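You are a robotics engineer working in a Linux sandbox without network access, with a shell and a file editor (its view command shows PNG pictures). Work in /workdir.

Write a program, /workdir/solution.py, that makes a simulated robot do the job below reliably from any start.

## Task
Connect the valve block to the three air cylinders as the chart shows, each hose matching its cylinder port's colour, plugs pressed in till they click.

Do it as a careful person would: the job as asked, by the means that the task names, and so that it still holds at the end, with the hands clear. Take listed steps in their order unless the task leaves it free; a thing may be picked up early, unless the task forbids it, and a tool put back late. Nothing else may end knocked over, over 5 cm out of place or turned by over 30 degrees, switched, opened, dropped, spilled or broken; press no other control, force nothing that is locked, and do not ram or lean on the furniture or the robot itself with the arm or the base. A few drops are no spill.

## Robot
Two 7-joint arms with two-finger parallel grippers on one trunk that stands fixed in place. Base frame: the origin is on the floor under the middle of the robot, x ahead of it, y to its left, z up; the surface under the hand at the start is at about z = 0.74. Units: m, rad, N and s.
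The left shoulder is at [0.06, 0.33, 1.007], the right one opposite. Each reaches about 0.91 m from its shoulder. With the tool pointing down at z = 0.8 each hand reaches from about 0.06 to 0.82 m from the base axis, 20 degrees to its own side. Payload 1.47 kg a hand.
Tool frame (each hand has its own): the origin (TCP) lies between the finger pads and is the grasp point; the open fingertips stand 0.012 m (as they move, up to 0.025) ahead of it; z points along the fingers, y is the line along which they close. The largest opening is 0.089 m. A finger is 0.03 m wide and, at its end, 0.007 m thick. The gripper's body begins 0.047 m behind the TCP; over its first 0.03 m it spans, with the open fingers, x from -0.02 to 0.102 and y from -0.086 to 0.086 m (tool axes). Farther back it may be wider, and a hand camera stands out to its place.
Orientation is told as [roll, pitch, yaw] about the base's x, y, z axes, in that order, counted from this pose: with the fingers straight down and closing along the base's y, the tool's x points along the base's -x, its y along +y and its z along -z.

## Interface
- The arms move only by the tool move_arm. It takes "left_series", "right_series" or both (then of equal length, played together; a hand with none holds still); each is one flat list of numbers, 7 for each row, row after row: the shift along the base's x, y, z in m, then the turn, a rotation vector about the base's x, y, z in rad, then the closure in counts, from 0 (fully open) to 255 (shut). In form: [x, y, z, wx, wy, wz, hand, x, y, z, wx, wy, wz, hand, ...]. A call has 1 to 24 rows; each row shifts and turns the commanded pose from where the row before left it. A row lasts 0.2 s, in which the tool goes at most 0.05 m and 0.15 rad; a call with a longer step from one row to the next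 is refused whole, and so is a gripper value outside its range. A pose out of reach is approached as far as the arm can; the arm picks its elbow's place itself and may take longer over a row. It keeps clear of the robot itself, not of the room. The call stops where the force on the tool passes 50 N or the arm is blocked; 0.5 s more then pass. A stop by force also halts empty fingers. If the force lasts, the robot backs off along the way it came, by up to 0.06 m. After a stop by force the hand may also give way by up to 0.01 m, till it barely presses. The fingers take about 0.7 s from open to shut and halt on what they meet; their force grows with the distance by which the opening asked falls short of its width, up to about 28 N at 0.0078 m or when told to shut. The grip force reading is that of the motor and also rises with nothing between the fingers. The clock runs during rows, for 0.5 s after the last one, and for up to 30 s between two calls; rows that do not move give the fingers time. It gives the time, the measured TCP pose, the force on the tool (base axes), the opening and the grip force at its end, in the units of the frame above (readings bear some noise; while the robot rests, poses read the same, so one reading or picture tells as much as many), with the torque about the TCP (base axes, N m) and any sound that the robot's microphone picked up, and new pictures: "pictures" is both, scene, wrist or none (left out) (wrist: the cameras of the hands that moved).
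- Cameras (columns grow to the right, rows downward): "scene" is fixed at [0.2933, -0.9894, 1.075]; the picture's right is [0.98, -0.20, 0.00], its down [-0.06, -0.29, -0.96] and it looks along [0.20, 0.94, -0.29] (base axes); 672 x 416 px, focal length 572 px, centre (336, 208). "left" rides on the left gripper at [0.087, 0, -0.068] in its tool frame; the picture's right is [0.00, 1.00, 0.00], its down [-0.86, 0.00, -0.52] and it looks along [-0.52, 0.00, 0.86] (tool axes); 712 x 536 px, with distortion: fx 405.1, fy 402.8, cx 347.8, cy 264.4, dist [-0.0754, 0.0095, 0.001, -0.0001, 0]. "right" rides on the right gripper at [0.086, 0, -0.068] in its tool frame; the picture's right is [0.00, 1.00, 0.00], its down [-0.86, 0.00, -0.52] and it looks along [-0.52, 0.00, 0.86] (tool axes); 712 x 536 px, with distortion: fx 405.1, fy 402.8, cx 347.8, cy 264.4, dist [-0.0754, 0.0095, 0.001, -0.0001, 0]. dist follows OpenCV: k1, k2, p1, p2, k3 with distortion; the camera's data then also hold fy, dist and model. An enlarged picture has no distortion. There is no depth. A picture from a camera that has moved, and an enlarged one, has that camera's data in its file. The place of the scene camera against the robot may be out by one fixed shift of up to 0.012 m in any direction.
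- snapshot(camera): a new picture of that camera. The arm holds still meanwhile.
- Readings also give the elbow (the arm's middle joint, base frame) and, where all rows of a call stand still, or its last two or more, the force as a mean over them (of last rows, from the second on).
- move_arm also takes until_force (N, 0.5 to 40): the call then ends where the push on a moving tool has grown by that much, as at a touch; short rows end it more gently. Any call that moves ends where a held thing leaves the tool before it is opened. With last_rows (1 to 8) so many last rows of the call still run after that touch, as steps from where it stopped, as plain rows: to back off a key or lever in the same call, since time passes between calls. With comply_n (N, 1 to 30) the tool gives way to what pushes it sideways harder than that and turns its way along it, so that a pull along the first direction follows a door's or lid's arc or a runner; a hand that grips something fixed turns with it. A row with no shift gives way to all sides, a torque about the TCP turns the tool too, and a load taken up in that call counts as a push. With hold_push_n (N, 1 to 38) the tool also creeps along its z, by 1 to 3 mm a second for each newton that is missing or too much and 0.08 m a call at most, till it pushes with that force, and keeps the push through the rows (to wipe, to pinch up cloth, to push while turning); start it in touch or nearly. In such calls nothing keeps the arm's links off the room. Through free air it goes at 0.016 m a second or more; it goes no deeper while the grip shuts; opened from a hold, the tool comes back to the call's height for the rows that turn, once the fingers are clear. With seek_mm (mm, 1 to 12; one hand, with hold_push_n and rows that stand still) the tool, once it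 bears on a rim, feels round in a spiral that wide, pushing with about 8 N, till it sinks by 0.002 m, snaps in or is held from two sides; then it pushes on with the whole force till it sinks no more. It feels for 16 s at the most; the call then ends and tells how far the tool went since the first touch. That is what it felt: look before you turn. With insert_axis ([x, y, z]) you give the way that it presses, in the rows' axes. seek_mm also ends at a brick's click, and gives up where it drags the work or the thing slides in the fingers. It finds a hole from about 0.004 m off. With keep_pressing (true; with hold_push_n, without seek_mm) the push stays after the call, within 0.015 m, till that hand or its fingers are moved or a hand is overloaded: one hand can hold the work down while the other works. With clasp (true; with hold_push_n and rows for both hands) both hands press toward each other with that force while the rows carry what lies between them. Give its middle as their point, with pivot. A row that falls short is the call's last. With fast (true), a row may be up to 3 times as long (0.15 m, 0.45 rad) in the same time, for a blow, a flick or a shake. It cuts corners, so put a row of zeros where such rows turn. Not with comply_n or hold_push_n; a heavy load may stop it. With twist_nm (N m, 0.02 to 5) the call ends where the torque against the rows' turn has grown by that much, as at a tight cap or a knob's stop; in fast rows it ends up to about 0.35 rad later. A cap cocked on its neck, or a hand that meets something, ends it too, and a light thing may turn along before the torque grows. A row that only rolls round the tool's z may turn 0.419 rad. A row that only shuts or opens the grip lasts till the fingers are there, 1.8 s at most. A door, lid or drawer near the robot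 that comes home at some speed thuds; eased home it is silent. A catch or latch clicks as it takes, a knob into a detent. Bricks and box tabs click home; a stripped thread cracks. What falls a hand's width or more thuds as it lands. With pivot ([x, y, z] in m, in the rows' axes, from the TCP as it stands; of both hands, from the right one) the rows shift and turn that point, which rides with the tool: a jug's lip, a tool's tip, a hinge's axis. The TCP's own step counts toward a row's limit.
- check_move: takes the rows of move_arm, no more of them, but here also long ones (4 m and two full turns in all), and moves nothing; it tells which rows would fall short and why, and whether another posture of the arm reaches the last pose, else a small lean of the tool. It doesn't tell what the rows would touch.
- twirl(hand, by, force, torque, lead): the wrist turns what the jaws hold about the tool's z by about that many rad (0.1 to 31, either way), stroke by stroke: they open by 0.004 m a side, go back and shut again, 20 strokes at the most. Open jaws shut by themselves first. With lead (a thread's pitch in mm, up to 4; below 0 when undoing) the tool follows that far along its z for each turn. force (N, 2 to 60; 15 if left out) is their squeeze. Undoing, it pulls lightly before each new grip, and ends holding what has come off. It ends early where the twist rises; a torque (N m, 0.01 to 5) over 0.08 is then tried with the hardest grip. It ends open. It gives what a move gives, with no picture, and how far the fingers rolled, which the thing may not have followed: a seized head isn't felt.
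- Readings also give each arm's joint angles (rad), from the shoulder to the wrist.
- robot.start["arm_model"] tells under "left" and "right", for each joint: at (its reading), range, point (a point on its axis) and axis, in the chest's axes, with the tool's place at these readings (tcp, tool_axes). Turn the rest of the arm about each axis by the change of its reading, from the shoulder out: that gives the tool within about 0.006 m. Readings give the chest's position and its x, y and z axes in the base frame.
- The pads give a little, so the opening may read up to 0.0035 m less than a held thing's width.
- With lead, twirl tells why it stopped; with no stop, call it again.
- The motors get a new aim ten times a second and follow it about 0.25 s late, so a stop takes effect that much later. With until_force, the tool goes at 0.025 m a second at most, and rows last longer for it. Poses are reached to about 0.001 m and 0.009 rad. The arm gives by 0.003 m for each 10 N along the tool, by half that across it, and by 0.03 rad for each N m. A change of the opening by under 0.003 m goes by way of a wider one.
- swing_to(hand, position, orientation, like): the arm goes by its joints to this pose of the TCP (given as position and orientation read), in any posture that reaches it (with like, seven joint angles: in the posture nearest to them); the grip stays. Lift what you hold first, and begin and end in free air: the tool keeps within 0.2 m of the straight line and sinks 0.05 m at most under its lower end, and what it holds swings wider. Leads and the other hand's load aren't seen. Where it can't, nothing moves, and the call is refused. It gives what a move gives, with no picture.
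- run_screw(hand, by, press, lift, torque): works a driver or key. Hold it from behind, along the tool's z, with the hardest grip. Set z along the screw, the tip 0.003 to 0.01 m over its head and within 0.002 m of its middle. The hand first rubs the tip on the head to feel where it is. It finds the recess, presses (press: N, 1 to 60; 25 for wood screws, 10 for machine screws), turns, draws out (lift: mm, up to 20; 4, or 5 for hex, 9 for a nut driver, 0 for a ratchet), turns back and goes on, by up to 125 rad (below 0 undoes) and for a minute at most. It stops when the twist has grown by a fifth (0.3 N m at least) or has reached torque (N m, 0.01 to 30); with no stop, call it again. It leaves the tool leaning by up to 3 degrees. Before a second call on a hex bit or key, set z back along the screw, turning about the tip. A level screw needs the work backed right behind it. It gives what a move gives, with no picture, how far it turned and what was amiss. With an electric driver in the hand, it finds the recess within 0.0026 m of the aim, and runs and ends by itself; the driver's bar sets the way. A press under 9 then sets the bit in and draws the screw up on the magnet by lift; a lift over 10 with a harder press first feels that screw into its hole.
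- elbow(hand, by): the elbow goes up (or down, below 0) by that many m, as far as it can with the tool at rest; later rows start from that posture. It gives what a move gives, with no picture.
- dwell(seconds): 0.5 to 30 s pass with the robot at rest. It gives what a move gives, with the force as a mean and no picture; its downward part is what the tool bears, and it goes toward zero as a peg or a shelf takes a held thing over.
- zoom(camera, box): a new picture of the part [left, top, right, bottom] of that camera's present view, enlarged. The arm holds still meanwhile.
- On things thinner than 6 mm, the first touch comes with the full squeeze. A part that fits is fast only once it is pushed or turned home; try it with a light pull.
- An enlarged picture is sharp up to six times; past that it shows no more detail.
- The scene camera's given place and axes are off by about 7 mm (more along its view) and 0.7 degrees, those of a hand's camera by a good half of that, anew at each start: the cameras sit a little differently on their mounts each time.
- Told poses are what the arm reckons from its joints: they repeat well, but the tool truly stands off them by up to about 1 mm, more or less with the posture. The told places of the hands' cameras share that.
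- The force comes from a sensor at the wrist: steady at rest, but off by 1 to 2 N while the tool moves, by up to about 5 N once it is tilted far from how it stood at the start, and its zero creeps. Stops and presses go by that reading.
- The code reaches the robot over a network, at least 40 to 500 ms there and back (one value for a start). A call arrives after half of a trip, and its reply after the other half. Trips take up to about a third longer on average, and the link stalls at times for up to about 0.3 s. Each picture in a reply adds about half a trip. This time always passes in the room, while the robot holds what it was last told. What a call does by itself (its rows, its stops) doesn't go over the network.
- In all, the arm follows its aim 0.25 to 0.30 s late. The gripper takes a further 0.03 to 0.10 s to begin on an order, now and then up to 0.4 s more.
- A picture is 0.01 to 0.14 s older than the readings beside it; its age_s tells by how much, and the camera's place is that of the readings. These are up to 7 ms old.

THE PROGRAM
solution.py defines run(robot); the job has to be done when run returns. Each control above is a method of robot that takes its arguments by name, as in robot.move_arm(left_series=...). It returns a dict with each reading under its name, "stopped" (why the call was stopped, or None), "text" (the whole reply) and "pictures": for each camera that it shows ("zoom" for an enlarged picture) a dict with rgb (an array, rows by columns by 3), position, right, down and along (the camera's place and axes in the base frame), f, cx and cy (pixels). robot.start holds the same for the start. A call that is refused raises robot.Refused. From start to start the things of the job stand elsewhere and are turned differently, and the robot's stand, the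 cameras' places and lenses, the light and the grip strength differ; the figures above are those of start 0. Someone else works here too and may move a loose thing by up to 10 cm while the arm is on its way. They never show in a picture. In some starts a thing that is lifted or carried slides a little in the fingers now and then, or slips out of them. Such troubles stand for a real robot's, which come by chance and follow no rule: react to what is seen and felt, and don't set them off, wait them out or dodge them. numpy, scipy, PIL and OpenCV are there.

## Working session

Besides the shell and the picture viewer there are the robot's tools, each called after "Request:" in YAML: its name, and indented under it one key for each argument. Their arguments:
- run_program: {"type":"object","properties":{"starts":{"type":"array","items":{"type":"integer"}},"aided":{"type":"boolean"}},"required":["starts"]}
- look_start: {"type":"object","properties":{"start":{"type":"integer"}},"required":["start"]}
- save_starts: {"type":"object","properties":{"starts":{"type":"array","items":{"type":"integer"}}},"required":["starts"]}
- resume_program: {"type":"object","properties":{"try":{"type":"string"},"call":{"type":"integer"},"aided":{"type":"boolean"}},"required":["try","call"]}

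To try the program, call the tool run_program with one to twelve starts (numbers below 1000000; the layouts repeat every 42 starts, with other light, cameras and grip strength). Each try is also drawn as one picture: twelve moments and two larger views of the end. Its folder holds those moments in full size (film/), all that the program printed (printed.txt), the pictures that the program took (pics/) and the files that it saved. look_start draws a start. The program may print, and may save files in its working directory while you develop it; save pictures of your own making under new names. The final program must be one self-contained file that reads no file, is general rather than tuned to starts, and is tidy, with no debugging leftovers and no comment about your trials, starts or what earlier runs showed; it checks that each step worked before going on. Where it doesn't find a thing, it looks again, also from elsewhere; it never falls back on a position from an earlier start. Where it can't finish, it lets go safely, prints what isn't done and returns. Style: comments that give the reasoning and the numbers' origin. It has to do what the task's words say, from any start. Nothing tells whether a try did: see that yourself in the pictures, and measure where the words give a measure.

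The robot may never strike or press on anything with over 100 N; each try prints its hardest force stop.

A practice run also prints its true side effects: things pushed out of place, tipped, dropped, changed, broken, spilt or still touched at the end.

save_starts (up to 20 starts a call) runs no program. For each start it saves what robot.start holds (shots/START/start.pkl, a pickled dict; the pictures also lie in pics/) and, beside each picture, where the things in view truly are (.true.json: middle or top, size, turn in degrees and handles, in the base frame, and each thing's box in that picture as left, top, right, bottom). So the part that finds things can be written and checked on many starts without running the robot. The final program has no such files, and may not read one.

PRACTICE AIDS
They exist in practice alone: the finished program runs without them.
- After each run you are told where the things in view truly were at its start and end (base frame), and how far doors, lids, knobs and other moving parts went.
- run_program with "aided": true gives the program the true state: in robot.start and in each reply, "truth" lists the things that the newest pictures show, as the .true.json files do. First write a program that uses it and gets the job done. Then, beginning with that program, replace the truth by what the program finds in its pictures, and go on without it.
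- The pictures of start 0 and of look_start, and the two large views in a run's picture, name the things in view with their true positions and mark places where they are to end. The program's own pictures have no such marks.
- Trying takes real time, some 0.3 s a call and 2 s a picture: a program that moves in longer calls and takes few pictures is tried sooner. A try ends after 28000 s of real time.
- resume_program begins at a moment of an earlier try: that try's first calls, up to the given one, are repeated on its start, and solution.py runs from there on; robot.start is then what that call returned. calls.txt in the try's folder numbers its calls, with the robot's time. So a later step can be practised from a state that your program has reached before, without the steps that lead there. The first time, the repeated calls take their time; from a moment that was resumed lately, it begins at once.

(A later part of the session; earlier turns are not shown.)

```bash
cd /workdir/dev; cat p/d_arm.py
```

```text
# ---------------------------------------------------------------- moving the arms

class Link:
    """The robot's controls, with the latest readings kept at hand."""

    def __init__(self, robot):
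        self.robot, self.readings = robot, dict(robot.start)

    def call(self, control, **arguments):
        try:
            reply = getattr(self.robot, control)(**arguments)
        except self.robot.Refused as refusal:
            raise Refusal(f"{control} was refused: {refusal}") from None
        self.readings.update(reply)
        return reply


class Arm:
    """One arm. Long moves go by its joints, in a posture that is worked out and checked here,
    because long rows let the elbow drift down toward the table; short moves go by rows."""

    # The weights keep the elbow up (joint 3) and the wrist unflipped (joints 5 and 7).
    POSTURE = np.array([0, 0, 1.0, 0, 0.25, 0, 0.1])
    LINK_RADII = np.array([0.075] * 4 + [0.06] * 3 + [0.05] * 2)
    CORNERS = np.array([corner for box in hand_boxes(0.03) for corner in itertools.product(*box.T)])

    def __init__(self, link, room, name):
        self.link, self.room, self.name = link, room, name
        self.side = 1 if name == "left" else -1
        start = link.robot.start
        model, chest = start["arm_model"][name], np.array(start["chest position"])
        self.at = np.array(model["at"])
        self.low, self.high = np.array(model["range"]).T
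        self.points, self.axes = np.array(model["point"]) + chest, unit(model["axis"])
        self.tool = np.array(model["tcp"]) + chest, np.array(model["tool_axes"]).T
        self.closure = 0
        self.camera, self.other = Camera(), None
        self.chance = np.random.default_rng(0)

    def reading(self, name):
        return np.array(self.link.readings[f"{self.name}_{name}"], float)

    def pose(self):
        angles = Rotation.from_euler("xyz", self.reading("orientation"))
        told = self.reading("position"), angles.as_matrix() @ DOWN
        return corrected(told, self.screws(self.joints()), self.camera.error[6:])

    def screws(self, joints):
        """For each joint, how the last link turns and shifts per radian."""
        _, points, axes = self.forward(joints)
        return np.hstack([axes, np.cross(points, axes)])

    def joints(self):
        return self.reading("joint angles")

    def width(self):
        return float(self.reading("gripper_width"))

    def forward(self, joints):
        """The tool's pose and each joint's point and axis at these angles."""
        spin, shift, points, axes = np.eye(3), np.zeros(3), [], []
        for point, axis, angle in zip(self.points, self.axes, joints - self.at):
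            points.append(spin @ point + shift)
            axes.append(spin @ axis)
            step = turn(axes[-1] * angle)
            spin, shift = step @ spin, step @ (shift - points[-1]) + points[-1]
        return (spin @ self.tool[0] + shift, spin @ self.tool[1]), np.array(points), np.array(axes)

    def solve(self, pose, seed=None):
        """Joint angles for the pose by damped least squares, or None if it is out of reach."""
        wrist = pose[0] - 0.25 * pose[1][:, 2] - self.points[0]
        if norm(wrist) > 0.74:
            return None
        if seed is None:
            heading = np.arctan2(wrist[1], wrist[0]) * self.axes[0, 2]
            seed = np.array([heading, 0.3, 0, 1.9, 0, 0.5, 0])
        joints = seed
        for count in range(50):
            (position, axes), points, joint_axes = self.forward(joints)
            error = np.concatenate([pose[0] - position,
                                    0.3 * cv2.Rodrigues(pose[1] @ axes.T)[0].ravel()])
            jacobian = np.vstack([np.cross(joint_axes, position - points).T, 0.3 * joint_axes.T])
            damping = max(1e-3 * 0.6 ** count, 1e-6)
            step = np.linalg.solve(jacobian.T @ jacobian + damping * np.diag(self.POSTURE + 0.5),
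                                   jacobian.T @ error - damping * self.POSTURE * joints)
            size = np.abs(step).max()
            joints = np.clip(joints + step * min(1, 0.4 / max(size, 1e-9)),
                             self.low + 0.12, self.high - 0.12)
            if count > 10 and size < 5e-3:
                break
        return joints if norm(error) < 1e-3 else None

    def shapes(self, path):
        """For many postures at once: the tool's positions and axes, and the middles of spheres
        (LINK_RADII) that hold the arm from its elbow to the flange."""
        path = np.reshape(path, (-1, 7))
        spin, shift, points = np.eye(3)[None], np.zeros((1, 3)), []
        for point, axis, angles in zip(self.points, self.axes, (path - self.at).T):
            points.append(spin @ point + shift)
            spin = spin @ Rotation.from_rotvec(np.outer(angles, axis)).as_matrix()
            shift = points[-1] - spin @ point
        position, axes = spin @ self.tool[0] + shift, spin @ self.tool[1]
        back = [position - behind * axes[..., 2] for behind in (0.24, 0.19)]
        return position, axes, np.stack([*np.linspace(points[3], points[4], 7), *back], 1)

    def link_gaps(self, middles):
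        """The room left between the links and the fixed things, for each posture."""
        return (self.room.gaps(middles).reshape(len(middles), -1) - self.LINK_RADII).min(1)

    def gaps(self, position, axes, middles):
        """The room left between this arm and the fixed things or the other arm."""
        hand = position[:, None] + self.CORNERS @ axes.transpose(0, 2, 1)
        fixed = np.minimum(self.room.gaps(hand).reshape(len(hand), -1).min(1),
                           self.link_gaps(middles))
        posts = norm(hand_spheres(position, axes)[:, :, None] - self.room.posts).min(2, initial=9)
        fixed = np.minimum(fixed, (posts - HAND_RADII).min(1) - BARREL_R)
        other = self.other.shapes(self.other.joints())
        theirs = np.concatenate([other[2], hand_spheres(*other[:2])], 1)[0]
        mine = np.concatenate([middles, hand_spheres(position, axes)], 1)
        radii = np.append(self.LINK_RADII, HAND_RADII)
        apart = norm(mine[:, :, None] - theirs) - radii[:, None] - radii
        return np.minimum(fixed, apart.min((1, 2)) - 0.02)

    def path_cost(self, path, wish):
        """What speaks against swinging through these postures; 100 or more forbids it."""
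        legs = [np.linspace(a, b, 2 + int(np.abs(b - a).max() / 0.05)) for a, b in zip(path, path[1:])]
        position, axes, middles = self.shapes(np.concatenate(legs))
        gaps = self.gaps(position, axes, middles)
        # No nearer to anything than at the two ends, and in between 0.03 m off if possible.
        least = min(0.012, gaps[0] - 0.003, gaps[-1] - 0.003)
        lengths = np.append(0, norm(np.diff(position, axis=0)) + 0.002)
        cost = 100 * (gaps.min() < least) + lengths @ (1 + 200 * np.maximum(0.03 - gaps, 0))
        cost += 0.05 * sum(np.abs(b - a).max() + 1 for a, b in zip(path, path[1:]))
        cost += lengths @ self.room.brushing(position, axes, middles)
        # A swing may stray 0.2 m from the straight line and sink 0.05 m under its lower end.
        for leg in np.split(position, np.cumsum([len(leg) for leg in legs[:-1]], dtype=int)):
            astray = norm(leg[:, None] - np.linspace(leg[0], leg[-1], 20)).min(1).max()
            cost += 100 * (astray > 0.18 or leg[:, 2].min() < leg[[0, -1], 2].min() - 0.04)
        return cost + (lengths @ wish(position, axes) if wish else 0)

    def route(self, pose, joints, wish, straight):
        """The stops (pose, joints) on the way that costs least: straight, or by one or two more."""
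        start = self.joints()
        paths = [(self.path_cost([start, joints], wish) if straight else 100, [(pose, joints)])]
        direct = norm(pose[0] - self.pose()[0]) + 0.05 * np.abs(joints - start).max()
        for count in range(120):
            if min(cost for cost, _ in paths) < (1.3 * direct + 0.15 + 0.003 * count if count < 60 else 100):
                break
            stops = []
            shift = self.chance.normal(0, 0.05, 3) + 0.05 * Z
            for share in ([0.5], [0.15, 0.85], [0.3, 0.7])[count % 3]:
                seed = start + share * (joints - start)
                position, axes = self.forward(seed)[0]
                position = position + shift + self.chance.normal(0, 0.03, 3)
                stops.append(((position, axes), self.solve((position, axes), seed)))
            if all(stop[1] is not None for stop in stops):
                stops.append((pose, joints))
                paths.append((self.path_cost([start] + [q for _, q in stops], wish), stops))
        cost, stops = min(paths, key=lambda path: path[0])
        if cost >= 100:
            raise Trouble(f"the {self.name} arm has no free way there")
        return stops

    def travel(self, pose, joints=None, wish=None):
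        """Swing to the pose; where the robot refuses a way, try others."""
        joints = self.solve(pose) if joints is None else joints
        if joints is None:
            raise Trouble(f"the {self.name} arm does not reach there")
        for attempt in range(4):
            try:
                for stop in self.route(pose, joints, wish, straight=attempt == 0):
                    self.swing(*stop)
                return
            except Refusal:
                continue
        raise Refusal(f"the robot found no way there for the {self.name} arm")

    def swing(self, pose, joints):
        position, axes = corrected(pose, self.screws(joints), -self.camera.error[6:])
        angles = Rotation.from_matrix(axes @ DOWN).as_euler("xyz")
        reply = self.link.call("swing_to", hand=self.name, position=position.tolist(),
                               orientation=angles.tolist(), like=joints.tolist())
        if reply["stopped"] or norm(self.pose()[0] - pose[0]) > 0.01:
            raise Trouble(f"the {self.name} arm was stopped on its way")

    def rows(self, rows, **options):
        series = [float(v) for row in rows for v in (*row, self.closure)]
        return self.link.call("move_arm", **{f"{self.name}_series": series}, **options)

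    def slide(self, position, axes=None, step=0.02, **options):
        """A short straight move by rows."""
        here, now = self.pose()
        change = np.concatenate([position - here, turn_between(now, now if axes is None else axes)])
        count = int(np.clip(np.ceil(max(norm(change[:3]) / step, norm(change[3:]) / 0.1)), 1, 24))
        return self.rows([change / count] * count, **options)

    def grip(self, width):
        """Open to that width (0.089 m over 255 counts, less steep near shut) or, with 0, shut."""
        self.closure = int(np.clip(round(255 - width / 0.00034), 0, 255))
        self.rows([np.zeros(6)])

    def holds(self):
        """Whether the shut fingers have something between them; a hose reads 0.003 m or more."""
        return self.closure == 255 and self.width() > 0.0015

    def park(self):
        """Up and to the side, out of the other arm's way."""
        pose = np.array([0.30, 0.36 * self.side, 1.10]), leaning(0, 0)
        if norm(self.pose()[0] - pose[0]) > 0.02:
            self.travel(pose)

    def viewpoints(self, points, count, distances, lowest=45, known=0.0, blockers=NO_SPHERES):
        """Poses with their joint angles from which the camera places the points best.

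        A view fixes a point across its line of sight, the better the nearer it is. Among drawn
        poses, at these distances and at least that many degrees above the points, the one is
        taken each time that shrinks the points' ellipsoids of doubt most."""
        poses, news = [], []
        hand = [(self.other.pose(), self.other.width())]
        for _ in range(500 if len(points) > 12 else 1200):
            target = points[self.chance.integers(len(points), size=4)].mean(0)
            rise = np.degrees(np.arcsin(self.chance.uniform(np.sin(np.radians(lowest)), 1)))
            away = about(Z, self.chance.uniform(-180, 180)) @ about(Y, -rise) @ X
            eye = target + self.chance.uniform(*distances) * away
            pose = Camera.pose(eye, target, self.chance.uniform(-100, 100))
            if self.room.gaps(pose[0]) < 0.05 or norm(pose[0] - self.points[0]) > 0.95:
                continue
            rays, far = unit(points - eye), norm(points - eye)
            seen = Camera.shows(pose, points) & (self.room.reach(eye, rays, hand) > far - 0.005)
            offsets = blockers[:, :3] - eye
            along = np.clip(rays @ offsets.T, 0, far[:, None])
            seen &= (np.sum(offsets ** 2, 1) - 2 * along * (rays @ offsets.T) + along ** 2
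                     > blockers[:, 3] ** 2).all(1)
            poses.append(pose)
            news.append((np.eye(3) - rays[:, None] * rays[:, :, None])
                        * (seen / far ** 2)[:, None, None])
        news, chosen, solved = np.array(news), [], {}
        known = known + np.eye(3) * 0.1 / np.mean(distances) ** 2 + 0 * news[0]
        for _ in range(count):
            gains = (np.linalg.slogdet(known + news)[1] - np.linalg.slogdet(known)[1]).mean(1)
            here, options = chosen[-1][1] if chosen else self.joints(), []
            for index in np.argsort(-gains)[:(gains > 0).sum()]:
                if index not in solved:
                    solved[index] = self.free_posture(poses[index])
                if solved[index] is not None:
                    effort = np.abs(solved[index] - here).max() + self.POSTURE @ solved[index] ** 2
                    options.append((np.log(gains[index]) - 0.07 * effort, index))
                if len(options) == 10:
                    break
            if not options:
                break
            index = max(options)[1]
            chosen.append((poses[index], solved[index]))
            known, news[index] = known + news[index], 0
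        return chosen

    def free_posture(self, pose, brushing=False):
        """Joint angles for the pose if they leave 0.03 m of room all round, else None."""
        joints = self.solve(pose)
        if joints is None:
            return None
        shapes = self.shapes(joints)
        free = self.gaps(*shapes)[0] > 0.03 and (brushing or not self.room.brushing(*shapes)[0])
        return joints if free else None

    def tour(self, viewpoints, point=None, radius=None):
        """Pictures from the viewpoints, the nearest first; enlarged round a point, if given."""
        views, viewpoints = [], list(viewpoints)
        while viewpoints:
            viewpoints.sort(key=lambda stop: -np.abs(stop[1] - self.joints()).max())
            try:
                self.travel(*viewpoints.pop())
            except Trouble:
                continue                    # the other viewpoints may do
            views.append(self.close_up(point, radius) if radius else self.picture())
        return views

    def view(self, picture):
        hands = [(arm.pose(), arm.width()) for arm in (self, self.other)]
        view = View(picture, self.camera, self.pose()[1], self.screws(self.joints()), hands)
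        return view.shade(self.room)

    def picture(self):
        return self.view(self.link.call("snapshot", camera=self.name)["pictures"][self.name])

    def close_up(self, point, radius):
        """An enlarged picture of what lies within that radius of the point."""
        lens = self.link.robot.start["pictures"][self.name]
        right, down, depth = Camera.slopes(self.pose(), point)
        half = np.clip(lens["f"] * radius / depth, 45, 260) * np.array([4 / 3, 1])
        middle = np.array([lens["cx"], lens["cy"]]) + lens["f"] * np.array([right, down])
        middle = np.clip(middle, half, lens["rgb"].shape[1::-1] - half)
        box = [int(v) for v in (*(middle - half), *(middle + half))]
        return self.view(self.link.call("zoom", camera=self.name, box=box)["pictures"]["zoom"])
```

```bash
cd /workdir/dev; cat p/h_job.py
```

```text
# ---------------------------------------------------------------- the job

class Job:
    """Looks, takes the one step that is due, and looks again, till the chart is met."""

    def __init__(self, robot):
        link, self.room = Link(robot), Room()
        left, right = Arm(link, self.room, "left"), Arm(link, self.room, "right")
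        left.other, right.other = right, left
        self.arms = {"blue": left, "red": right}    # each takes the hoses that lie on its side
        self.wanted = []                    # the chart's hoses as (colour, first port, second port)
        self.seated = {}                    # the colour of the plug that has clicked into a port
        self.hoses = {colour: [] for colour in COLOURS}
        self.views = {}                     # of each colour whose hoses were not touched since
        self.cleared = 0                    # how often a hose was lifted off the fixture

    # ------------------------------------------------------------ the survey

    def first_sight(self, sights, read):
        """Try each (eye, target) with either hand till the picture can be read."""
        for (eye, target), arm, azimuth in itertools.product(sights, self.arms.values(), (0, 25, -25)):
            pose = Camera.pose(np.array(eye), np.array(target), azimuth)
            try:
                arm.other.park()
                joints = arm.free_posture(pose)
                if joints is not None:
                    arm.travel(pose, joints)
                    view = arm.picture()
                    return view, read(view)
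            except Trouble:
                continue
        raise Trouble("the valve block or the chart was not found")

    def survey(self):
        """Find the fixture and the chart, calibrate both cameras on the ports, read the chart."""
        room = self.room
        room.clear()
        for arm in self.arms.values():
            arm.grip(OPENING)
        _, place = self.first_sight([((x, y, 1.22), (x + 0.08, y, PORT_Z))
                                     for y in (0.05, 0.2, -0.1) for x in (0.52, 0.42)], find_fixture)
        room.add_fixture(*place)
        room.add_box((0.27, -2, 0), (2, 2, 1.02))       # the chart stands somewhere in here
        chart_view, chart = self.first_sight(
            [(room.place(x, y, 1.15), room.place(0.36, y, 0.87))
             for x in (0.0, 0.06) for y in (0.08, -0.08, 0.24)], Chart)
        self.furnish(place, chart)
        ports, views = np.array(list(room.ports.values())), []
        for arm in self.arms.values():
            # Near and far views tell a camera's shift from its turn.
            arm.other.park()
            views += arm.tour(arm.viewpoints(ports, 5, (0.2, 0.27), 50)
                              + arm.viewpoints(ports, 3, (0.38, 0.48)))
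        place = calibrate(views, place)
        chart_view.aim()
        chart = Chart(chart_view)
        self.furnish(place, chart)
        order = chart.cylinder_order(views, room)
        lines = [(colour, valve, order[cylinder]) for colour, valve, cylinder in chart.hoses]
        # Each arm serves the ports that are farthest from it first, while the way is still free.
        # Of a hose's two ports the nearer comes first, so that its other plug stays on the table.
        lines.sort(key=lambda line: (self.arms[line[0]].side * PORTS[line[0], line[2]][1],
                                     COLOURS.index(line[0])))
        self.wanted = [(colour, *sorted([("valve", valve), (colour, cylinder)],
                                        key=lambda key: -self.arms[colour].side * PORTS[key][1]))
                       for colour, valve, cylinder in lines]

    def furnish(self, place, chart):
        self.room.clear()
        self.room.add_fixture(*place)
        self.room.add_chart(chart.corner, chart.axes, chart.WIDTH, chart.HEIGHT)

    # ------------------------------------------------------------ looking at the hoses

    def all_hoses(self):
        return [hose for colour in COLOURS for hose in self.hoses[colour]]

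    def hose_at(self, key):
        return next((hose for hose in self.hoses[self.seated[key]] if key in hose.ports), None)

    def field(self, side):
        """Points over that side of the table and in the space where connected hoses arch."""
        table = itertools.product(np.linspace(-.13, .33, 8), side * np.linspace(.04, .53, 9), [.75])
        arches = itertools.product((-.02, .08, .18), (-.12, 0, .12), (.81, .88, .95))
        points = np.array([self.room.place(*point) for point in (*table, *arches)])
        return points[self.room.gaps(points) > 0.005]

    def look(self, colour):
        """Find the hoses of that colour, with more views for as long as something is unclear."""
        arm = self.arms[colour]
        arm.other.park()
        known = [hose.course[::6] for hose in self.hoses[colour]]
        views = arm.tour(arm.viewpoints(np.concatenate([self.field(arm.side)] + known), 6, (.38, .52)))
        earlier = self.hoses[colour]
        for attempt in range(3):
            self.note_empty_ports(views)
            seated = self.standing_plugs(colour)
            loose = find_plugs(views, self.room, colour, seated)[:7 - len(seated)]
            hoses = find_hoses(views, self.room, seated + loose,
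                               lambda first, second: self.expected(first, second, earlier))
            unclear = [hose for hose in hoses if len(hose.plugs) < 2 or (hose.ports and hose.margin < 8)]
            pressing = len(hoses) < 3 or any(hose.ports for hose in unclear)
            if attempt == 2 or not (pressing or (unclear and attempt == 0)):
                break
            if len(hoses) < 3:
                arm = arm if attempt == 0 else arm.other
                arm.other.park()
                views += arm.tour(arm.viewpoints(self.field(arm.side), 4, (0.4, 0.55)))
            else:
                points = np.concatenate([np.vstack([hose.course[::5], hose.course[-4:]])
                                         for hose in unclear])
                views += arm.tour(arm.viewpoints(points, 3, (0.24, 0.36), 35))
        self.hoses[colour], self.views[colour] = hoses, views
        # The same views show how the connected hoses of the other colour stand by now.
        other = COLOURS[1 - COLOURS.index(colour)]
        if other not in self.views:
            arches = find_hoses(views, self.room, self.standing_plugs(other),
                                lambda first, second: self.expected(first, second, []))
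            self.hoses[other] = arches + [hose for hose in self.hoses[other] if not hose.ports]
        self.note_obstacles()

    def standing_plugs(self, colour):
        return [standing(self.room, colour, key) for key in self.seated if self.seated[key] == colour]

    def note_empty_ports(self, views):
        """A plug has come out again if it is not seen while the port's hole is."""
        for key, colour in list(self.seated.items()):
            if rise_in_port(views, self.room, colour, key)[1] > 1.5 and sum(
                    np.isfinite(port_pixel(view, key[0], self.room.ports[key])[0]) for view in views) > 1:
                del self.seated[key]

    def note_obstacles(self):
        points = np.concatenate([np.zeros((0, 3))] + [hose.course[::2] for hose in self.all_hoses()])
        self.room.hoses = points[points[:, 2] > PORT_Z + 0.015]
        self.room.posts = np.reshape([self.room.ports[key] + BARREL_L * Z for key in self.seated],
                                     (-1, 3))

    def expected(self, first, second, earlier):
        """What speaks for two plugs sharing a hose apart from the pictures, in units of cost."""
        if first.port or second.port:
            return 12 * any({first.port, second.port} == set(line[1:]) for line in self.wanted)
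        for hose in earlier:
            if sum(norm(plug.tip - old.tip) < 0.006 for plug in (first, second) for old in hose.plugs) == 2:
                return min(hose.margin, 12)
        # A hose that has not been used lies in a U with its plugs side by side.
        apart = first.middle() - second.middle()
        return 6 * (first.way @ second.way > 0.98 and abs(norm(apart) - 0.047) < 0.006
                    and abs(apart @ first.way) < 0.008)

    def obstacles(self, hose=None, plug=None, point=None):
        """The plugs and the hoses as spheres, less what is to be gripped: the plug, and its
        hose round the point. Without a point, all that is loose of that hose is left out."""
        solid = [p.spheres() for colour in COLOURS for p in self.standing_plugs(colour)]
        soft = [NO_SPHERES]
        for other in self.all_hoses():
            if other is not hose or point is not None:
                solid += [p.spheres() for p in other.plugs if p is not plug and not p.port]
                spheres = other.spheres()
                soft.append(spheres[norm(spheres[:, :3] - point) > 0.04] if other is hose else spheres)
        return np.concatenate([NO_SPHERES] + solid), np.concatenate(soft)

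    # ------------------------------------------------------------ deciding

    def missing(self):
        """The chart's hoses that are not in yet, or whose two plugs are not of one hose."""
        def crossed(first, second):
            hose = self.hose_at(first) if self.seated[first] in self.views else None
            return hose and second not in hose.ports and len(hose.plugs) == 2 and hose.margin > 8

        return [(colour, first, second) for colour, first, second in self.wanted
                if first not in self.seated or second not in self.seated or crossed(first, second)]

    def step(self):
        """Do the next thing; True once all is done and has been seen to be so."""
        if not self.wanted:
            return self.survey()
        missing = self.missing()
        for colour in COLOURS:
            due = not missing or colour == missing[0][0] or not self.hoses[colour]
            if due and colour not in self.views:
                return self.look(colour)
        if not missing:
            return self.check_seats()
        colour, first, second = missing[0]
        for hose in self.all_hoses():
            if not hose.ports and self.cleared < 6 and self.lies_on_fixture(hose):
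                if hose.colour not in self.views:
                    return self.look(hose.colour)
                self.cleared += 1
                return self.shift(hose, hose.plugs[0], HOSE_L / 2)
        if first in self.seated and second in self.seated:
            return self.pull_out(second)
        if second in self.seated:
            first, second = second, first
        if first in self.seated:
            hose = self.hose_at(first)
            if len(hose.plugs) < 2:
                return self.shift(hose, None, 0.08)
            if len(hose.ports) == 2:
                return self.pull_out(next(key for key in hose.ports if key != first))
            return self.connect([(hose, next(plug for plug in hose.plugs if not plug.port))], second)
        ends = [(hose, plug) for hose in self.hoses[colour] if not hose.ports for plug in hose.plugs]
        if not ends:
            del self.views[colour]
            raise Trouble(f"no loose {colour} hose was found")
        return self.connect(ends, first)

    def lies_on_fixture(self, hose):
        ports = np.array(list(self.room.ports.values()))
        points = np.concatenate([hose.course] + [plug.spheres()[:, :3] for plug in hose.plugs])
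        return norm(points[points[:, 2] > PORT_Z - 0.004][:, None] - ports).min(initial=9) < 0.03

    def connect(self, ends, key):
        """Bring the best of these ends (hose, plug) into the port, or else to a better place."""
        colour, side = ends[0][0].colour, self.arms[ends[0][0].colour].side

        def awkward(end):
            # A hose on top of it would be carried off, and those nearer the fixture be swept up.
            hose, plug = end
            return (4 * sum(hose.lies_under(other) for other in self.all_hoses())
                    + 8 * side * self.room.local(plug.tip)[1] + (len(hose.plugs) < 2)
                    + 6 * side * self.room.local(hose.course)[:, 1].mean())

        options = []
        for arm, extra in ((self.arms[colour], 0), (self.arms[colour].other, 2.5)):
            angles = [angle for angle in ANGLES
                      if entries(arm, in_hand(colour, angle), key, *self.obstacles(ends[0][0]))]
            for hose, plug in ends:
                found = grips(arm, plug, angles, BEHIND, BITES, *self.obstacles(hose, plug, plug.at(.04)))
                options += [(awkward((hose, plug)) + extra + cost, arm, hose, plug, pose, joints)
                            for cost, pose, joints in found[:3]]
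            if options:
                break
        best = min(ends, key=awkward)
        # A little chance keeps a grip that fails from being tried again and again.
        option = min(options, key=lambda option: option[0] + arm.chance.uniform(0, 0.2), default=None)
        if option is None or option[0] > awkward(best) + 4:
            return self.shift(*best, 0.03)
        _, arm, hose, plug, pose, joints = option
        held = self.take_plug(arm, plug, pose, joints)
        self.deliver(arm, hose, held, key)

    # ------------------------------------------------------------ handling

    def take_plug(self, arm, plug, pose, joints):
        """Grip and lift a loose plug, after a last look; gives it in the tool frame."""
        views = self.views.pop(plug.colour)
        arm.other.park()
        arm.travel((pose[0] + 0.05 * Z, pose[1]), joints)
        near = arm.close_up(plug.middle(), 0.04)
        fresh = fit_plug(views + [near] * 3, plug, sinking(self.room), 0.001, 0.05)
        if plug_misfit([near], plug.colour, fresh.tip[None], fresh.way[None])[0, 0] > 1.6:
            raise Trouble("the plug is no longer where it was")
        fresh = levelled(fresh)
        spin = turn(np.cross(plug.way, fresh.way))
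        position, axes = fresh.middle() + spin @ (pose[0] - plug.middle()), spin @ pose[1]
        position[2] += max(0.001 - self.room.gaps(position + OUTLINE @ axes.T).min(), 0)
        self.close_on(arm, position, axes)
        if abs(arm.width() - 2 * BARREL_R) > 0.003:
            arm.grip(OPENING)
            raise Trouble("the fingers did not close on the barrel")
        held = fresh.seen_from(arm.pose())
        arm.slide(arm.pose()[0] + 0.05 * Z)
        return centred(held)

    def close_on(self, arm, position, axes):
        arm.slide(position + 0.02 * Z, axes)
        arm.slide(position, axes, step=0.005, until_force=7)
        if norm(arm.pose()[0] - position) > 0.004:
            raise Trouble("the fingers met something on their way down")
        arm.grip(0)

    def carry(self, arm, held, anchor, pose, joints, highest=0.87):
        """Swing with a held plug: low, so that its hose stays down, and within the hose's reach."""
        def wish(position, axes):
            tip = position + axes @ held.tip
            cost = 40 * np.maximum(tip[:, 2] - highest, 0)
            cost += 100 * np.maximum(0.03 - self.room.gaps(tip), 0)
            cost += 400 * np.maximum(0.03 - norm(tip[:, None] - self.room.posts).min(1, initial=9), 0)
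            return cost if anchor is None else cost + 100 * np.maximum(norm(tip - anchor) - 0.28, 0)

        if arm.holds():
            arm.travel(pose, joints, wish)
        if not arm.holds():
            raise Trouble("the hose slipped out of the fingers")

    def anchor(self, hose):
        """The place of the port that holds the other end of a hose in the hand, if any."""
        return next((self.room.ports[key] for key in hose.ports if key in self.seated), None)

    def deliver(self, arm, hose, held, key):
        """Press the held plug into the port; if that fails, lay it down for a new grip."""
        self.forget(hose)
        try:
            found = entries(arm, held, key, *self.obstacles())
            if not found:
                raise Trouble("there is no way into the port with this grip")
            _, azimuth, outer, joints = found[0]
            self.carry(arm, held, self.anchor(hose), upright(held, outer, azimuth), joints)
            self.press_in(arm, held, key, azimuth)
        except Trouble:
            if arm.holds():
                arm.other.park()
                self.lay_down(arm, held, self.anchor(hose))
            raise

    def forget(self, hose):
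        """A hose in the hand is no longer where it was seen."""
        self.views.pop(hose.colour, None)
        self.hoses[hose.colour] = [other for other in self.hoses[hose.colour] if other is not hose]
        self.note_obstacles()

    def press_in(self, arm, held, key, azimuth):
        """From the outer point: hover over the port, have the other hand's camera measure the
        plug, press till it clicks, let go. The hand ends at the outer point in any case."""
        port, outer = self.room.ports[key], arm.pose()
        try:
            for _ in range(5):
                hover = upright(held, port + HOVER * Z, azimuth)
                arm.slide(*hover, until_force=6)
                if norm(arm.pose()[0] - hover[0]) > 0.005 or not arm.holds():
                    raise Trouble("the plug did not get over its port")
                before, held = held, self.measure(arm, held)
                home = upright(held, port - PIN_L * Z, azimuth)
                if (self.room.gaps(home[0] + OUTLINE @ home[1].T).min() < -0.001
                        or not entries(arm, held, key, *self.obstacles(), [azimuth])):
                    raise Trouble("the plug has slid too far in the fingers")
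                if norm(held.tip - before.tip) > 0.004 or held.way @ before.way < np.cos(0.1):
                    continue                # after a large correction, measure again
                arm.slide(*upright(held, port + 0.003 * Z, azimuth), step=0.01)
                # The latch takes about 10 N; the search only has to cover what the camera missed.
                reply = arm.rows([np.zeros(6)] * 3, hold_push_n=18, seek_mm=3, insert_axis=[0, 0, -1])
                if re.search(r"heard:.*(snap|click)", reply["text"]):
                    self.seated[key] = held.colour
                    return self.let_go(arm)
                arm.slide(arm.pose()[0] + (port[2] + HOVER - held.carried(arm.pose()).tip[2]) * Z)
            raise Trouble("the plug did not click in")
        finally:
            arm.slide(*outer, until_force=6)
            self.note_obstacles()

    def let_go(self, arm):
        """Open, and draw back along the fingers till they are clear of the plug."""
        arm.grip(OPENING)
        position, axes = arm.pose()
        arm.slide(position - 0.035 * axes[:, 2])

    def measure(self, arm, held):
        """The held plug as the other hand's camera shows it from the side, in the tool frame."""
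        pose, watcher, views = arm.pose(), arm.other, []
        guess, across = held.carried(pose), pose[1][:, 1]

        def penalty(tips, ways):            # the pads keep the barrel in their middle plane
            off = (tips - Plug.MIDDLE * ways - pose[0]) @ across
            return 0.04 * ((off / 0.0007) ** 2 + (ways @ across / 0.03) ** 2
                           + (norm(tips - guess.tip) / 0.01) ** 2)

        pin, blockers = guess.at(np.array([0, 0.008, 0.016])), np.concatenate(self.obstacles())
        blockers[:, 3] += 0.004
        for attempt in range(4):
            if attempt:
                views += watcher.tour(watcher.viewpoints(pin, 1, (0.22, 0.38), 10,
                                                         1e3 * np.outer(across, across), blockers),
                                      pin[2], 0.04)
            elif Camera.shows(watcher.pose(), pin).all() and norm(watcher.pose()[0] - pin[0]) < 0.32:
                views.append(watcher.close_up(pin[2], 0.04))
            if views:
                plug = fit_plug(views[-1:], guess, penalty, 0.004, 0.2, 20)
                pinned = (views[-1].inside("brass", plug.at(np.array([.002, .005]))) > 0.001).all()
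                if plug.misfit < 1.55 and pinned and abs(views[-1].axes[:, 2] @ across) > 0.4:
                    return centred(plug.seen_from(pose))
        if not arm.holds():
            raise Trouble("the plug slipped out of the fingers")
        return held

    def shift(self, hose, plug, distance):
        """Take the hose about that far from one end and lay that end where it is easy to grip."""
        colour, course, options = hose.colour, hose.course_from(plug), []
        views = self.views.pop(colour)
        for arm in (self.arms[colour], self.arms[colour].other):
            for index in sorted(range(3, len(course) - (15 if hose.ports else 3), 2),
                                key=lambda index: abs(index * STEP - distance)):
                way = unit(course[index - 2] - course[index + 2])
                piece = Plug(colour, course[index] + (PIN_L + 0.015) * way, way)
                found = grips(arm, piece, (90, 70, 110), 0, (0.008, 0.004, 0.002, 0.0005, -0.001),
                              *self.obstacles(hose, None, course[index]))
                options += [(cost + 10 * abs(index * STEP - distance) + arm.chance.uniform(0, 0.5),
                             arm, index, pose, joints) for cost, pose, joints in found[:1]]
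                if len(options) == 5:
                    break
            if options:
                break
        else:
            raise Trouble(f"a {colour} hose cannot be reached")
        _, arm, index, (position, axes), joints = min(options, key=lambda option: option[0])
        arm.other.park()
        arm.travel((position + 0.05 * Z, axes), joints)
        if arm.close_up(course[index], 0.04).inside(colour, course[index]) < -0.004:
            raise Trouble("the hose is no longer where it was")
        # The hose is so thin that the fingertips have to go right down to the table.
        if course[index][2] < TABLE + 0.005:
            position[2] += TABLE - (position + OUTLINE @ axes.T)[:, 2].min()
        self.close_on(arm, position, axes)
        end = course[0] + Plug.LENGTH * unit(course[0] - course[1])
        held = Plug(colour, end, end - course[index]).seen_from(arm.pose())
        self.forget(hose)
        arm.slide(arm.pose()[0] + norm(held.tip) * Z, until_force=6)
        self.lay_down(arm, held, self.anchor(hose))

    def lay_down(self, arm, held, anchor):
        """Lay the held end on a free part of the table, trailing out what hangs from the hand."""
        reach, side = norm(held.tip), self.arms[held.colour].side
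        for goal in resting_places(self.arms[held.colour], held.colour, side, anchor,
                                   np.concatenate(self.obstacles())):
            position, axes = level(held, goal)
            above = position + max(reach - 0.06, 0) * goal.way + (reach + 0.02) * Z, axes
            joints = arm.free_posture(above, brushing=True)
            if (joints is not None and arm.solve((position, axes), joints) is not None
                    and self.room.gaps(position + OUTLINE @ axes.T).min() > 0.001):
                self.carry(arm, held, anchor, above, joints, max(above[0][2], 0.87))
                arm.slide(position, axes, until_force=6)
                arm.grip(OPENING)
                arm.slide(arm.pose()[0] + 0.05 * Z)
                return
        raise Trouble("there is no place to lay the hose down")

    def seize(self, key, rise=0.0):
        """Grip the plug that stands in the port, coming as the hand leaves after pressing one in.

        Gives the arm, the plug in its tool frame and the outer pose."""
        colour = self.seated[key]
        solid, soft = self.obstacles()
        solid = solid[norm((solid[:, :3] - self.room.ports[key])[:, :2]) > 0.001]
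        for angle, arm in itertools.product(ANGLES, (self.arms[colour], self.arms[colour].other)):
            held = in_hand(colour, angle)
            for _, azimuth, outer, joints in entries(arm, held, key, solid, soft)[:1]:
                self.views.pop(colour, None)
                arm.other.park()
                arm.travel(upright(held, outer, azimuth), joints)
                outer = arm.pose()
                position, axes = upright(held, standing(self.room, colour, key, rise).tip, azimuth)
                arm.slide(position - 0.035 * axes[:, 2], axes, until_force=6)
                arm.slide(position, axes, until_force=6)
                if norm(arm.pose()[0] - position) > 0.004:
                    arm.slide(*outer, until_force=6)
                    raise Trouble("the fingers did not get round the plug")
                arm.grip(0)
                return arm, held, outer
        raise Trouble("a plug in its port cannot be reached")

    def pull_out(self, key):
        """Take a plug out of a port to which its hose does not belong, and lay it down."""
        hose = self.hose_at(key)
        arm, held, outer = self.seize(key)
        arm.slide(arm.pose()[0] + (PIN_L + HOVER) * Z, step=0.005, until_force=25)
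        del self.seated[key]
        self.forget(hose)
        arm.slide(*outer, until_force=6)
        self.lay_down(arm, held, self.anchor(hose))

    def check_seats(self):
        """Look closely at every plug, and press again the first that stands proud of its port."""
        views = []
        for arm in self.arms.values():
            arm.other.park()
            plugs = np.array([self.room.ports[key] + Z * BARREL_L / 2 for key in self.seated
                              if arm.side * PORTS[key][1] >= 0])
            views += arm.tour(arm.viewpoints(plugs, 3, (0.26, 0.36), 20), plugs.mean(0), 0.11)
        for key, colour in self.seated.items():
            rise, misfit = rise_in_port(views, self.room, colour, key)
            if rise > 0.0016 and misfit < 1.5:
                arm, _, outer = self.seize(key, rise)
                arm.rows([np.zeros(6)] * 12, hold_push_n=18, seek_mm=1, insert_axis=[0, 0, -1])
                self.let_go(arm)
                arm.slide(*outer, until_force=6)
                return False
        self.note_empty_ports(views)
        if len(self.seated) < len(PORTS):
            self.views.clear()
        return len(self.seated) == len(PORTS)

    def come_clear(self):
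        """Let go of whatever is held, as low as can be, and raise the hands."""
        for arm in self.arms.values():
            if arm.holds():
                arm.slide(arm.pose()[0] * (1, 1, 0) + TABLE * Z, until_force=4)
            if arm.closure == 255:
                arm.grip(OPENING)
            position, axes = arm.pose()
            if self.room.gaps(position + OUTLINE @ axes.T).min() < 0.025:
                arm.slide(position + 0.04 * Z, until_force=10)


def run(robot):
    job, last_trouble = Job(robot), None
    # Without mishaps the job takes about 30 steps: a look before each of the twelve plugs.
    for _ in range(120):
        try:
            job.come_clear()
            if job.step():
                break
        except Trouble as trouble:
            last_trouble = trouble
    else:
        left = [f"{colour} hose from {first} to {second}" for colour, first, second in job.missing()]
        print("Not done:", "; ".join(left) or "checking the job", f"({last_trouble})")
    for action in (job.come_clear, *(arm.park for arm in job.arms.values())):
        try:
            action()
        except Trouble as trouble:
            print("A hand may not be clear:", trouble)
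```

```bash
cd /workdir/dev; cat p/e_survey.py p/g_plan.py
```

```text
# ---------------------------------------------------------------- the fixture and the chart

def ring_score(view, colour, corner, cell, size):
    """A top view of how much a coloured ring is centred on each cell of the ports' plane."""
    top = view.flat(view.maps[colour], corner, cell * Y, cell * X, size)
    radius = norm(np.indices((21, 21)).T - 10) * cell
    ring = (radius > HOLE_R + 0.002) & (radius < RING_R - 0.001)
    around = (radius > RING_R + 0.002) & (radius < RING_R + 0.006)
    return cv2.filter2D(top, -1, ring / ring.sum() - around / around.sum())


def find_fixture(view):
    """The fixture's (x, y, yaw) from the pattern of its six rings."""
    corner, cell, size = np.array([0.2, -0.5, PORT_Z]), 0.002, (500, 400)
    scores = {colour: ring_score(view, colour, corner, cell, size) for colour in COLOURS}
    best = (0.0, None)
    for yaw in np.radians(np.arange(-30, 31, 2)):
        total = 0
        for (colour, _), (x, y) in PORTS.items():
            if colour in scores:
                row, column, _ = turn(yaw * Z) @ (x, y, 0) / cell
                total += cv2.warpAffine(scores[colour], np.float32([[1, 0, -column], [0, 1, -row]]),
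                                        size) / 6
        row, column = np.unravel_index(total.argmax(), total.shape)
        if total.max() > best[0]:
            best = (total.max(), np.array([corner[0] + row * cell, corner[1] + column * cell, yaw]))
    if best[0] < 0.7:                       # at least five of the rings have to be there
        raise Trouble("the cylinders are not in view")
    return best[1]


def port_pixel(view, kind, port):
    """Where the picture shows a port's ring or hole; NaN if it is not plainly seen."""
    cell, radius, unseen = 0.0004, HOLE_R if kind == "valve" else RING_R, np.full(2, np.nan)
    for slack in (0.009, 0.004, 0.003):
        half = int((radius + slack) / cell)
        grid = (np.indices((2 * half + 1,) * 2).transpose(1, 2, 0) - half) * cell
        points = port + np.concatenate([grid, 0 * grid[..., :1]], -1)
        light, distance = view.sample(view.light, points, np.nan), norm(grid)
        if np.isnan(light).any():
            return unseen
        if kind == "valve":
            share = np.clip((1 - light / np.percentile(light, 70) - 0.2) / 0.35, 0, 1)
        else:
            share = np.clip((view.sample(view.maps[kind], points) - 0.35) / 0.5, 0, 1)
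            share[distance < (RING_R - slack - 0.001)] = 1
        share *= distance < radius + slack
        if share.sum() < 20:
            return unseen
        port = port + np.append(np.tensordot(share, grid, 2) / share.sum(), 0)
    # A hose across the port, or a finger before it, spoils the round outline.
    wrong = np.abs(share - (distance < radius))[np.abs(distance - radius) > 0.0012]
    whole = wrong.sum() * cell ** 2 < 0.04 * np.pi * radius ** 2
    return view.project(port)[0] if whole else unseen


def calibrate(views, place):
    """Fit the fixture's place, the cameras' mounts and the joints' zeros to the ports seen."""
    cameras = list(dict.fromkeys(view.camera for view in views))
    # The task puts a camera off by about 4 mm and 0.4 degrees and the tool by about 1 mm,
    # which is what 1.5 mrad in each joint makes.
    expected = [0.004] * 3 + [0.007] * 3 + [0.0015] * 7

    def settle(values):
        for camera, error in zip(cameras, values[3:].reshape(len(cameras), -1)):
            camera.error = error.copy()
        for view in views:
            view.aim()
        axes = turn(values[2] * Z)
        return np.array([np.append(values[:2], PORT_Z) + axes @ (*xy, 0) for xy in PORTS.values()])

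    def misses(values):
        """In units of the 0.3 pixels to which a port is read."""
        ports = settle(values)
        errors = (np.array([view.project(ports)[0] for view in views])[seen] - pixels[seen]) / 0.3
        return np.append(errors, values[3:].reshape(len(cameras), -1) / expected)

    values = np.concatenate([place] + [camera.error for camera in cameras])
    for _ in range(3):
        ports = settle(values)
        pixels = np.array([[port_pixel(view, key[0], port) for key, port in zip(PORTS, ports)]
                           for view in views])
        seen = np.isfinite(pixels[..., 0])
        for camera in cameras:
            if sum(row.sum() >= 3 for row, view in zip(seen, views) if view.camera is camera) < 5:
                raise Trouble("too few ports were seen")
        values = least_squares(misses, values, loss="soft_l1", f_scale=2, x_scale=0.001).x
    if np.median(np.abs(misses(values))) > 2:
        raise Trouble("the ports do not fit the fixture's measures")
    return values[:3]


class Chart:
    """The chart: a board that leans on the table, with a dot for each port and a line for
    each hose. Places on it are in m from its lower left corner."""

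    WIDTH, HEIGHT, LEAN = 0.42, 0.30, 28.5
    DOTS = {("valve", k): (0.040 + 0.0359 * k, 0.0654) for k in range(6)}
    DOTS.update({(colour, k): (0.0475 + 0.082 * k, height)
                 for colour, height in (("blue", 0.148), ("red", 0.220)) for k in range(3)})

    def __init__(self, view):
        """Find the board by its dots: the two outer red ones propose a pose, all twelve vote."""
        self.view = view
        dots = {colour: self.round_blobs(colour) for colour in COLOURS}
        dots["valve"] = np.concatenate([dots["red"], dots["blue"]])
        if min(len(found) for found in dots.values()) < 3:
            raise Trouble("the chart is not in view")

        def misses(pose):
            self.stand(pose)
            offsets = [view.project(self.point(*xy))[0] - dots[kind]
                       for (kind, _), xy in self.DOTS.items()]
            return np.concatenate([offset[norm(offset).argmin()] for offset in offsets])

        self.stand([0, 0, 0, self.LEAN])
        first, last = self.point(*self.DOTS["red", 0]), self.point(*self.DOTS["red", 2])
        proposals = []
        for left, right in itertools.permutations(view.at_height(dots["red"], first[2]), 2):
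            if abs(norm(right - left) - norm(last - first)) < 0.02:
                yaw = np.degrees(np.arctan2(right[0] - left[0], left[1] - right[1]))
                proposals.append([*(left - about(Z, yaw) @ first)[:2], yaw, self.LEAN])
        if not proposals:
            raise Trouble("the chart is not in view")
        pose = min(proposals, key=lambda pose: np.minimum(np.abs(misses(pose)), 10).sum())
        pose = least_squares(misses, pose, loss="cauchy", f_scale=2, x_scale=[1e-3, 1e-3, 1, 1]).x
        if (norm(misses(pose).reshape(-1, 2)) < 4).sum() < 9:
            raise Trouble("the chart's dots were not made out")
        self.hoses = self.lines()

    def round_blobs(self, colour):
        mask = (self.view.maps[colour] > 0.5).astype(np.uint8)
        thick = cv2.distanceTransform(mask, cv2.DIST_L2, 5) > 3.2      # lines are thinner
        _, _, stats, middles = cv2.connectedComponentsWithStats(thick.astype(np.uint8))
        return middles[stats[:, 2:4].max(1) < 18]

    def stand(self, pose):
        x, y, yaw, lean = pose
        self.corner = np.array([x, y, TABLE + 0.003])
        self.axes = about(Z, yaw) @ about(Y, lean) @ np.array([-Y, Z, -X]).T

    def point(self, along, up):
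        return self.corner + self.axes @ (along, up, 0)

    def lines(self):
        """The hoses as (colour, valve port, cylinder), all counted as they are drawn."""
        hoses, valves = [], set(range(6))
        for colour in COLOURS:
            drawn = np.zeros((6, 3))
            for valve, cylinder in np.ndindex(6, 3):
                line = np.linspace(self.point(*self.DOTS["valve", valve]),
                                   self.point(*self.DOTS[colour, cylinder]), 60)
                ink = [self.view.sample(self.view.maps[colour], line + shift * self.axes[:, 0])
                       for shift in (-0.0015, 0, 0.0015)]
                drawn[valve, cylinder] = (np.max(ink, 0) > 0.4).mean()
            choice = max(itertools.permutations(valves, 3), key=lambda c: drawn[c, range(3)].sum())
            if drawn[choice, range(3)].min() < 0.6:     # other lines cross it here and there
                raise Trouble("the chart's lines were not made out")
            hoses += [(colour, valve, cylinder) for cylinder, valve in enumerate(choice)]
            valves -= set(choice)
        return hoses

    def cylinder_order(self, views, room):
        """For each cylinder on the chart, the real one that bears the same name."""
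        cell = 0.0004
        along, up, _ = self.axes.T * cell
        drawn = [word(self.view, self.point(self.DOTS["red", k][0] - 0.040, 0.264), along, -up,
                      (200, 58)) for k in range(3)]
        real = [[word(view, room.place(0.144, PORTS["red", k][1] + 0.021, PORT_Z),
                      -cell * room.axes[:, 1], -cell * room.axes[:, 0], (105, 60)) for view in views]
                for k in range(3)]
        alike = (np.array(real) @ np.array(drawn).T).max(1).T
        order = max(itertools.permutations(range(3)), key=lambda o: alike[range(3), o].sum())
        # Only a plain match overrules the order in which they are drawn.
        return order if alike[range(3), order].sum() > np.trace(alike) + 0.5 else (0, 1, 2)


def word(view, corner, column_step, row_step, size):
    """The dark lettering in a field, cut out and scaled to a unit vector for comparing."""
    light = view.flat(view.light, corner, column_step, row_step, size)
    ink = np.clip(1 - light / max(np.percentile(light, 80), 1), 0, 1)
    rows, columns = np.nonzero(ink > 0.4)
    if len(rows) < 50:
        return np.zeros(32 * 8)
    ink = ink[rows.min():rows.max() + 1, columns.min():columns.max() + 1]
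    ink = cv2.resize(ink, (32, 8), interpolation=cv2.INTER_AREA).ravel()
    return unit(ink - ink.mean())


# ---------------------------------------------------------------- choosing grips and approaches

OPENING = 0.026                 # 6 mm of play on each side of a barrel
OUTLINE = hand_points(OPENING)
ANGLES = (56, 62, 68)           # between fingers and pin: with less the hand's body meets the hose,
#                                 with more it meets the fixture once the plug is upright
BEHIND = 0.0035                 # the pads keep off this much of the barrel, to let it go home
BITES = (0.009, 0.0072, 0.0056, 0.004)      # 0.0056 is the most that the table allows
HOVER = 0.02                    # height of the pin's tip over its port before the last descent


def gripping(plug, angle, roll, behind, bite):
    """The tool's pose for a grip on the barrel.

    The tool leans back over the hose so that its z makes the angle with the pin, and is rolled
    round the plug. The pads' leading corner lies that far behind the barrel's face, and their
    lowest corner reaches by the bite past the barrel's axis."""
    way = plug.way
    up = about(way, roll) @ unit(Z + 1e-3 * X - way * (way @ (Z + 1e-3 * X)))
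    cos, sin = np.cos(np.radians(angle)), np.sin(np.radians(angle))
    x, z = -sin * way - cos * up, cos * way - sin * up
    corner = plug.at(PIN_L + behind) + (max(0.030 * cos, 0) - bite) * up
    return corner + 0.015 * x - 0.025 * z, np.array([x, np.cross(z, x), z]).T


def crowding(pose, width, spheres):
    """How deep (m) the hand stands in the spheres."""
    if not len(spheres):
        return 0.0
    return max(0.0, (spheres[:, 3] - hand_gaps(pose, width, spheres[:, :3]).min(1)).max())


def grips(arm, plug, angles, behind, bites, solid, soft):
    """The free grips on a plug as (cost, pose, joints 0.05 m above it), the best first.

    Solid spheres (plugs) may not be met; soft ones (hoses) may be brushed, but not pinched.
    The first angle is the one wished for; the bite is the first that keeps the pads clear."""
    solid, soft = (s[norm(s[:, :3] - plug.tip) < 0.3] for s in (solid, soft))
    both, found = np.concatenate([solid, soft]), []
    for angle, roll in itertools.product(angles, range(-180, 180, 15)):
        for bite in bites:
            pose = position, axes = gripping(plug, angle, roll, behind, bite)
            if axes[2, 2] < -0.45 and arm.room.gaps(position + OUTLINE @ axes.T).min() > 0.001:
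                break
        else:
            continue
        above = [(position + height * Z, axes) for height in (0, 0.012, 0.025, 0.05)]
        if any(crowding(p, OPENING, solid) > 0.001 for p in above):
            continue
        if any(arm.room.gaps(p + OUTLINE @ axes.T).min() < 0.001 for p, _ in above[1:]):
            continue
        # What lies between the pads' faces would be taken along.
        local = np.abs((both[:, :3] - position) @ axes - (0, 0, 0.004)) - (.015, OPENING / 2, .021)
        if (both[:, 3] - local.max(1)).max(initial=0) > 0.001:
            continue
        joints = arm.solve(pose)
        high = None if joints is None else arm.solve(above[-1], joints)
        if high is None or arm.link_gaps(arm.shapes([joints, high])[2]).min() < 0.005:
            continue
        cost = (abs(angle - angles[0]) / 20 + abs(axes[2, 1]) + 1.0 * (bite == bites[-1])
                + 60 * crowding(pose, OPENING, soft)
                + 200 * crowding(pose, OPENING, soft[norm(soft[:, :3] - position) < 0.04]))
        found.append((cost, pose, high))
    return sorted(found, key=lambda grip: grip[0])


def in_hand(colour, angle):
    """A plug in the tool frame, as the usual grip at that angle holds it."""
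    plug = Plug(colour, np.zeros(3), X)
    return plug.seen_from(gripping(plug, angle, 0, BEHIND, 0.0056))


def centred(held):
    """A held plug moved into the middle plane between the pads, as closing them does."""
    return Plug(held.colour, held.tip * (1, 0, 1), held.way * (1, 0, 1))


def upright(held, tip, azimuth):
    """The tool's pose that stands the held plug upright with its tip there."""
    axes = leaning(azimuth, np.degrees(np.arctan2(-held.way[0], held.way[2])))
    return tip - axes @ held.tip, axes


def entries(arm, held, key, solid, soft, azimuths=range(-90, 91, 10)):
    """The free ways into a port as (cost, azimuth, outer point, joints there), the best first.

    The hand comes in like a spear from the outer point, so that it parts standing hoses
    and can leave the same way."""
    port, found = arm.room.ports[key], []
    for azimuth in azimuths:
        back = -about(Z, azimuth) @ X
        outer = port + HOVER * Z + (0.05 if key[0] == "valve" else 0.11) * (back + 0.4 * Z)
        tips = [port - PIN_L * Z, port + HOVER * Z, (port + HOVER * Z + outer) / 2, outer]
        poses = [upright(held, tip, azimuth) for tip in tips]
        pins = np.linspace(tips[1], outer, 12)
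        body = OUTLINE[OUTLINE[:, 2] < -0.02]
        gap = arm.room.gaps(poses[0][0] + body @ poses[0][1].T).min()
        if len(solid):
            gap = min(gap, (norm(pins[:, None] - solid[:, :3]) - solid[:, 3]).min() - BARREL_R,
                      *((hand_gaps(pose, OPENING, solid[:, :3]).min(1) - solid[:, 3]).min()
                        for pose in poses))
        low = arm.solve(poses[0]) if gap > 0.002 else None
        joints = None if low is None else arm.solve(poses[-1], low)
        if joints is None or np.abs(joints - low).max() > 0.9:
            continue
        if arm.link_gaps(arm.shapes([low, joints])[2]).min() < 0.005:
            continue
        brushed = sum((hand_gaps(pose, OPENING, soft[:, :3]).min(1) < 0.008).sum() for pose in poses)
        wanted = -arm.side * (10 if key[0] == "valve" else 40)
        cost = 150 * max(0.012 - gap, 0) + 0.02 * brushed + abs(azimuth - wanted) / 100
        cost += 0.3 * np.abs(joints - low).max() + 0.5 * abs(low[2])
        found.append((cost, azimuth, outer, joints))
    return sorted(found, key=lambda entry: entry[0])


def level(held, goal):
    """The tool's pose that lays the held plug like the goal, fingers as steep as they can be."""
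    def frame(way, down):
        side = unit(np.cross(way, down))
        return np.array([way, side, np.cross(way, side)]).T

    axes = frame(goal.way, -Z) @ frame(held.way, Z).T
    position = goal.tip - axes @ held.tip
    lowest = (position + OUTLINE @ axes.T)[:, 2].min()
    return position + max(TABLE + 0.002 - lowest, 0) * Z, axes


def resting_places(arm, colour, side, anchor, others):
    """Places for a plug on that side of the table where the arm can take it up again, the best
    first. The anchor is the port that holds its hose's other end, if any; others are spheres."""
    room, places = arm.room, []
    for _ in range(600):
        tip = room.place(arm.chance.uniform(-0.08, 0.2), side * arm.chance.uniform(0.17, 0.48),
                         TABLE + BARREL_R)
        if anchor is None:
            way, cost = about(Z, arm.chance.uniform(-40, 40)) @ -X, 0
        else:
            # A hose lies slack, and stays put, if its plug points away at about 0.27 m.
            out, twist = (tip - anchor) * (1, 1, 0), arm.chance.uniform(-50, 50)
            way, cost = about(Z, twist) @ unit(out), ((norm(out) - 0.27) / 0.05) ** 2 + abs(twist) / 60
        plug = Plug(colour, tip, way)
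        line = plug.at(np.array([0, 0.02, 0.04, 0.07, 0.11])) + 0.02 * Z
        free = min(norm(line[:3, None] - others[:, :3]).min(initial=9), 0.06)
        clear = min(room.gaps(line + 0.01 * Z).min(), 0.035)
        places.append((cost + 80 * (0.06 - free) + 200 * (0.035 - clear), plug))
    for _, plug in sorted(places, key=lambda place: place[0])[:150]:
        position, axes = gripping(plug, ANGLES[0], 0, BEHIND, 0.0056)
        if arm.free_posture((position + 0.04 * Z, axes), brushing=True) is not None:
            yield plug
```

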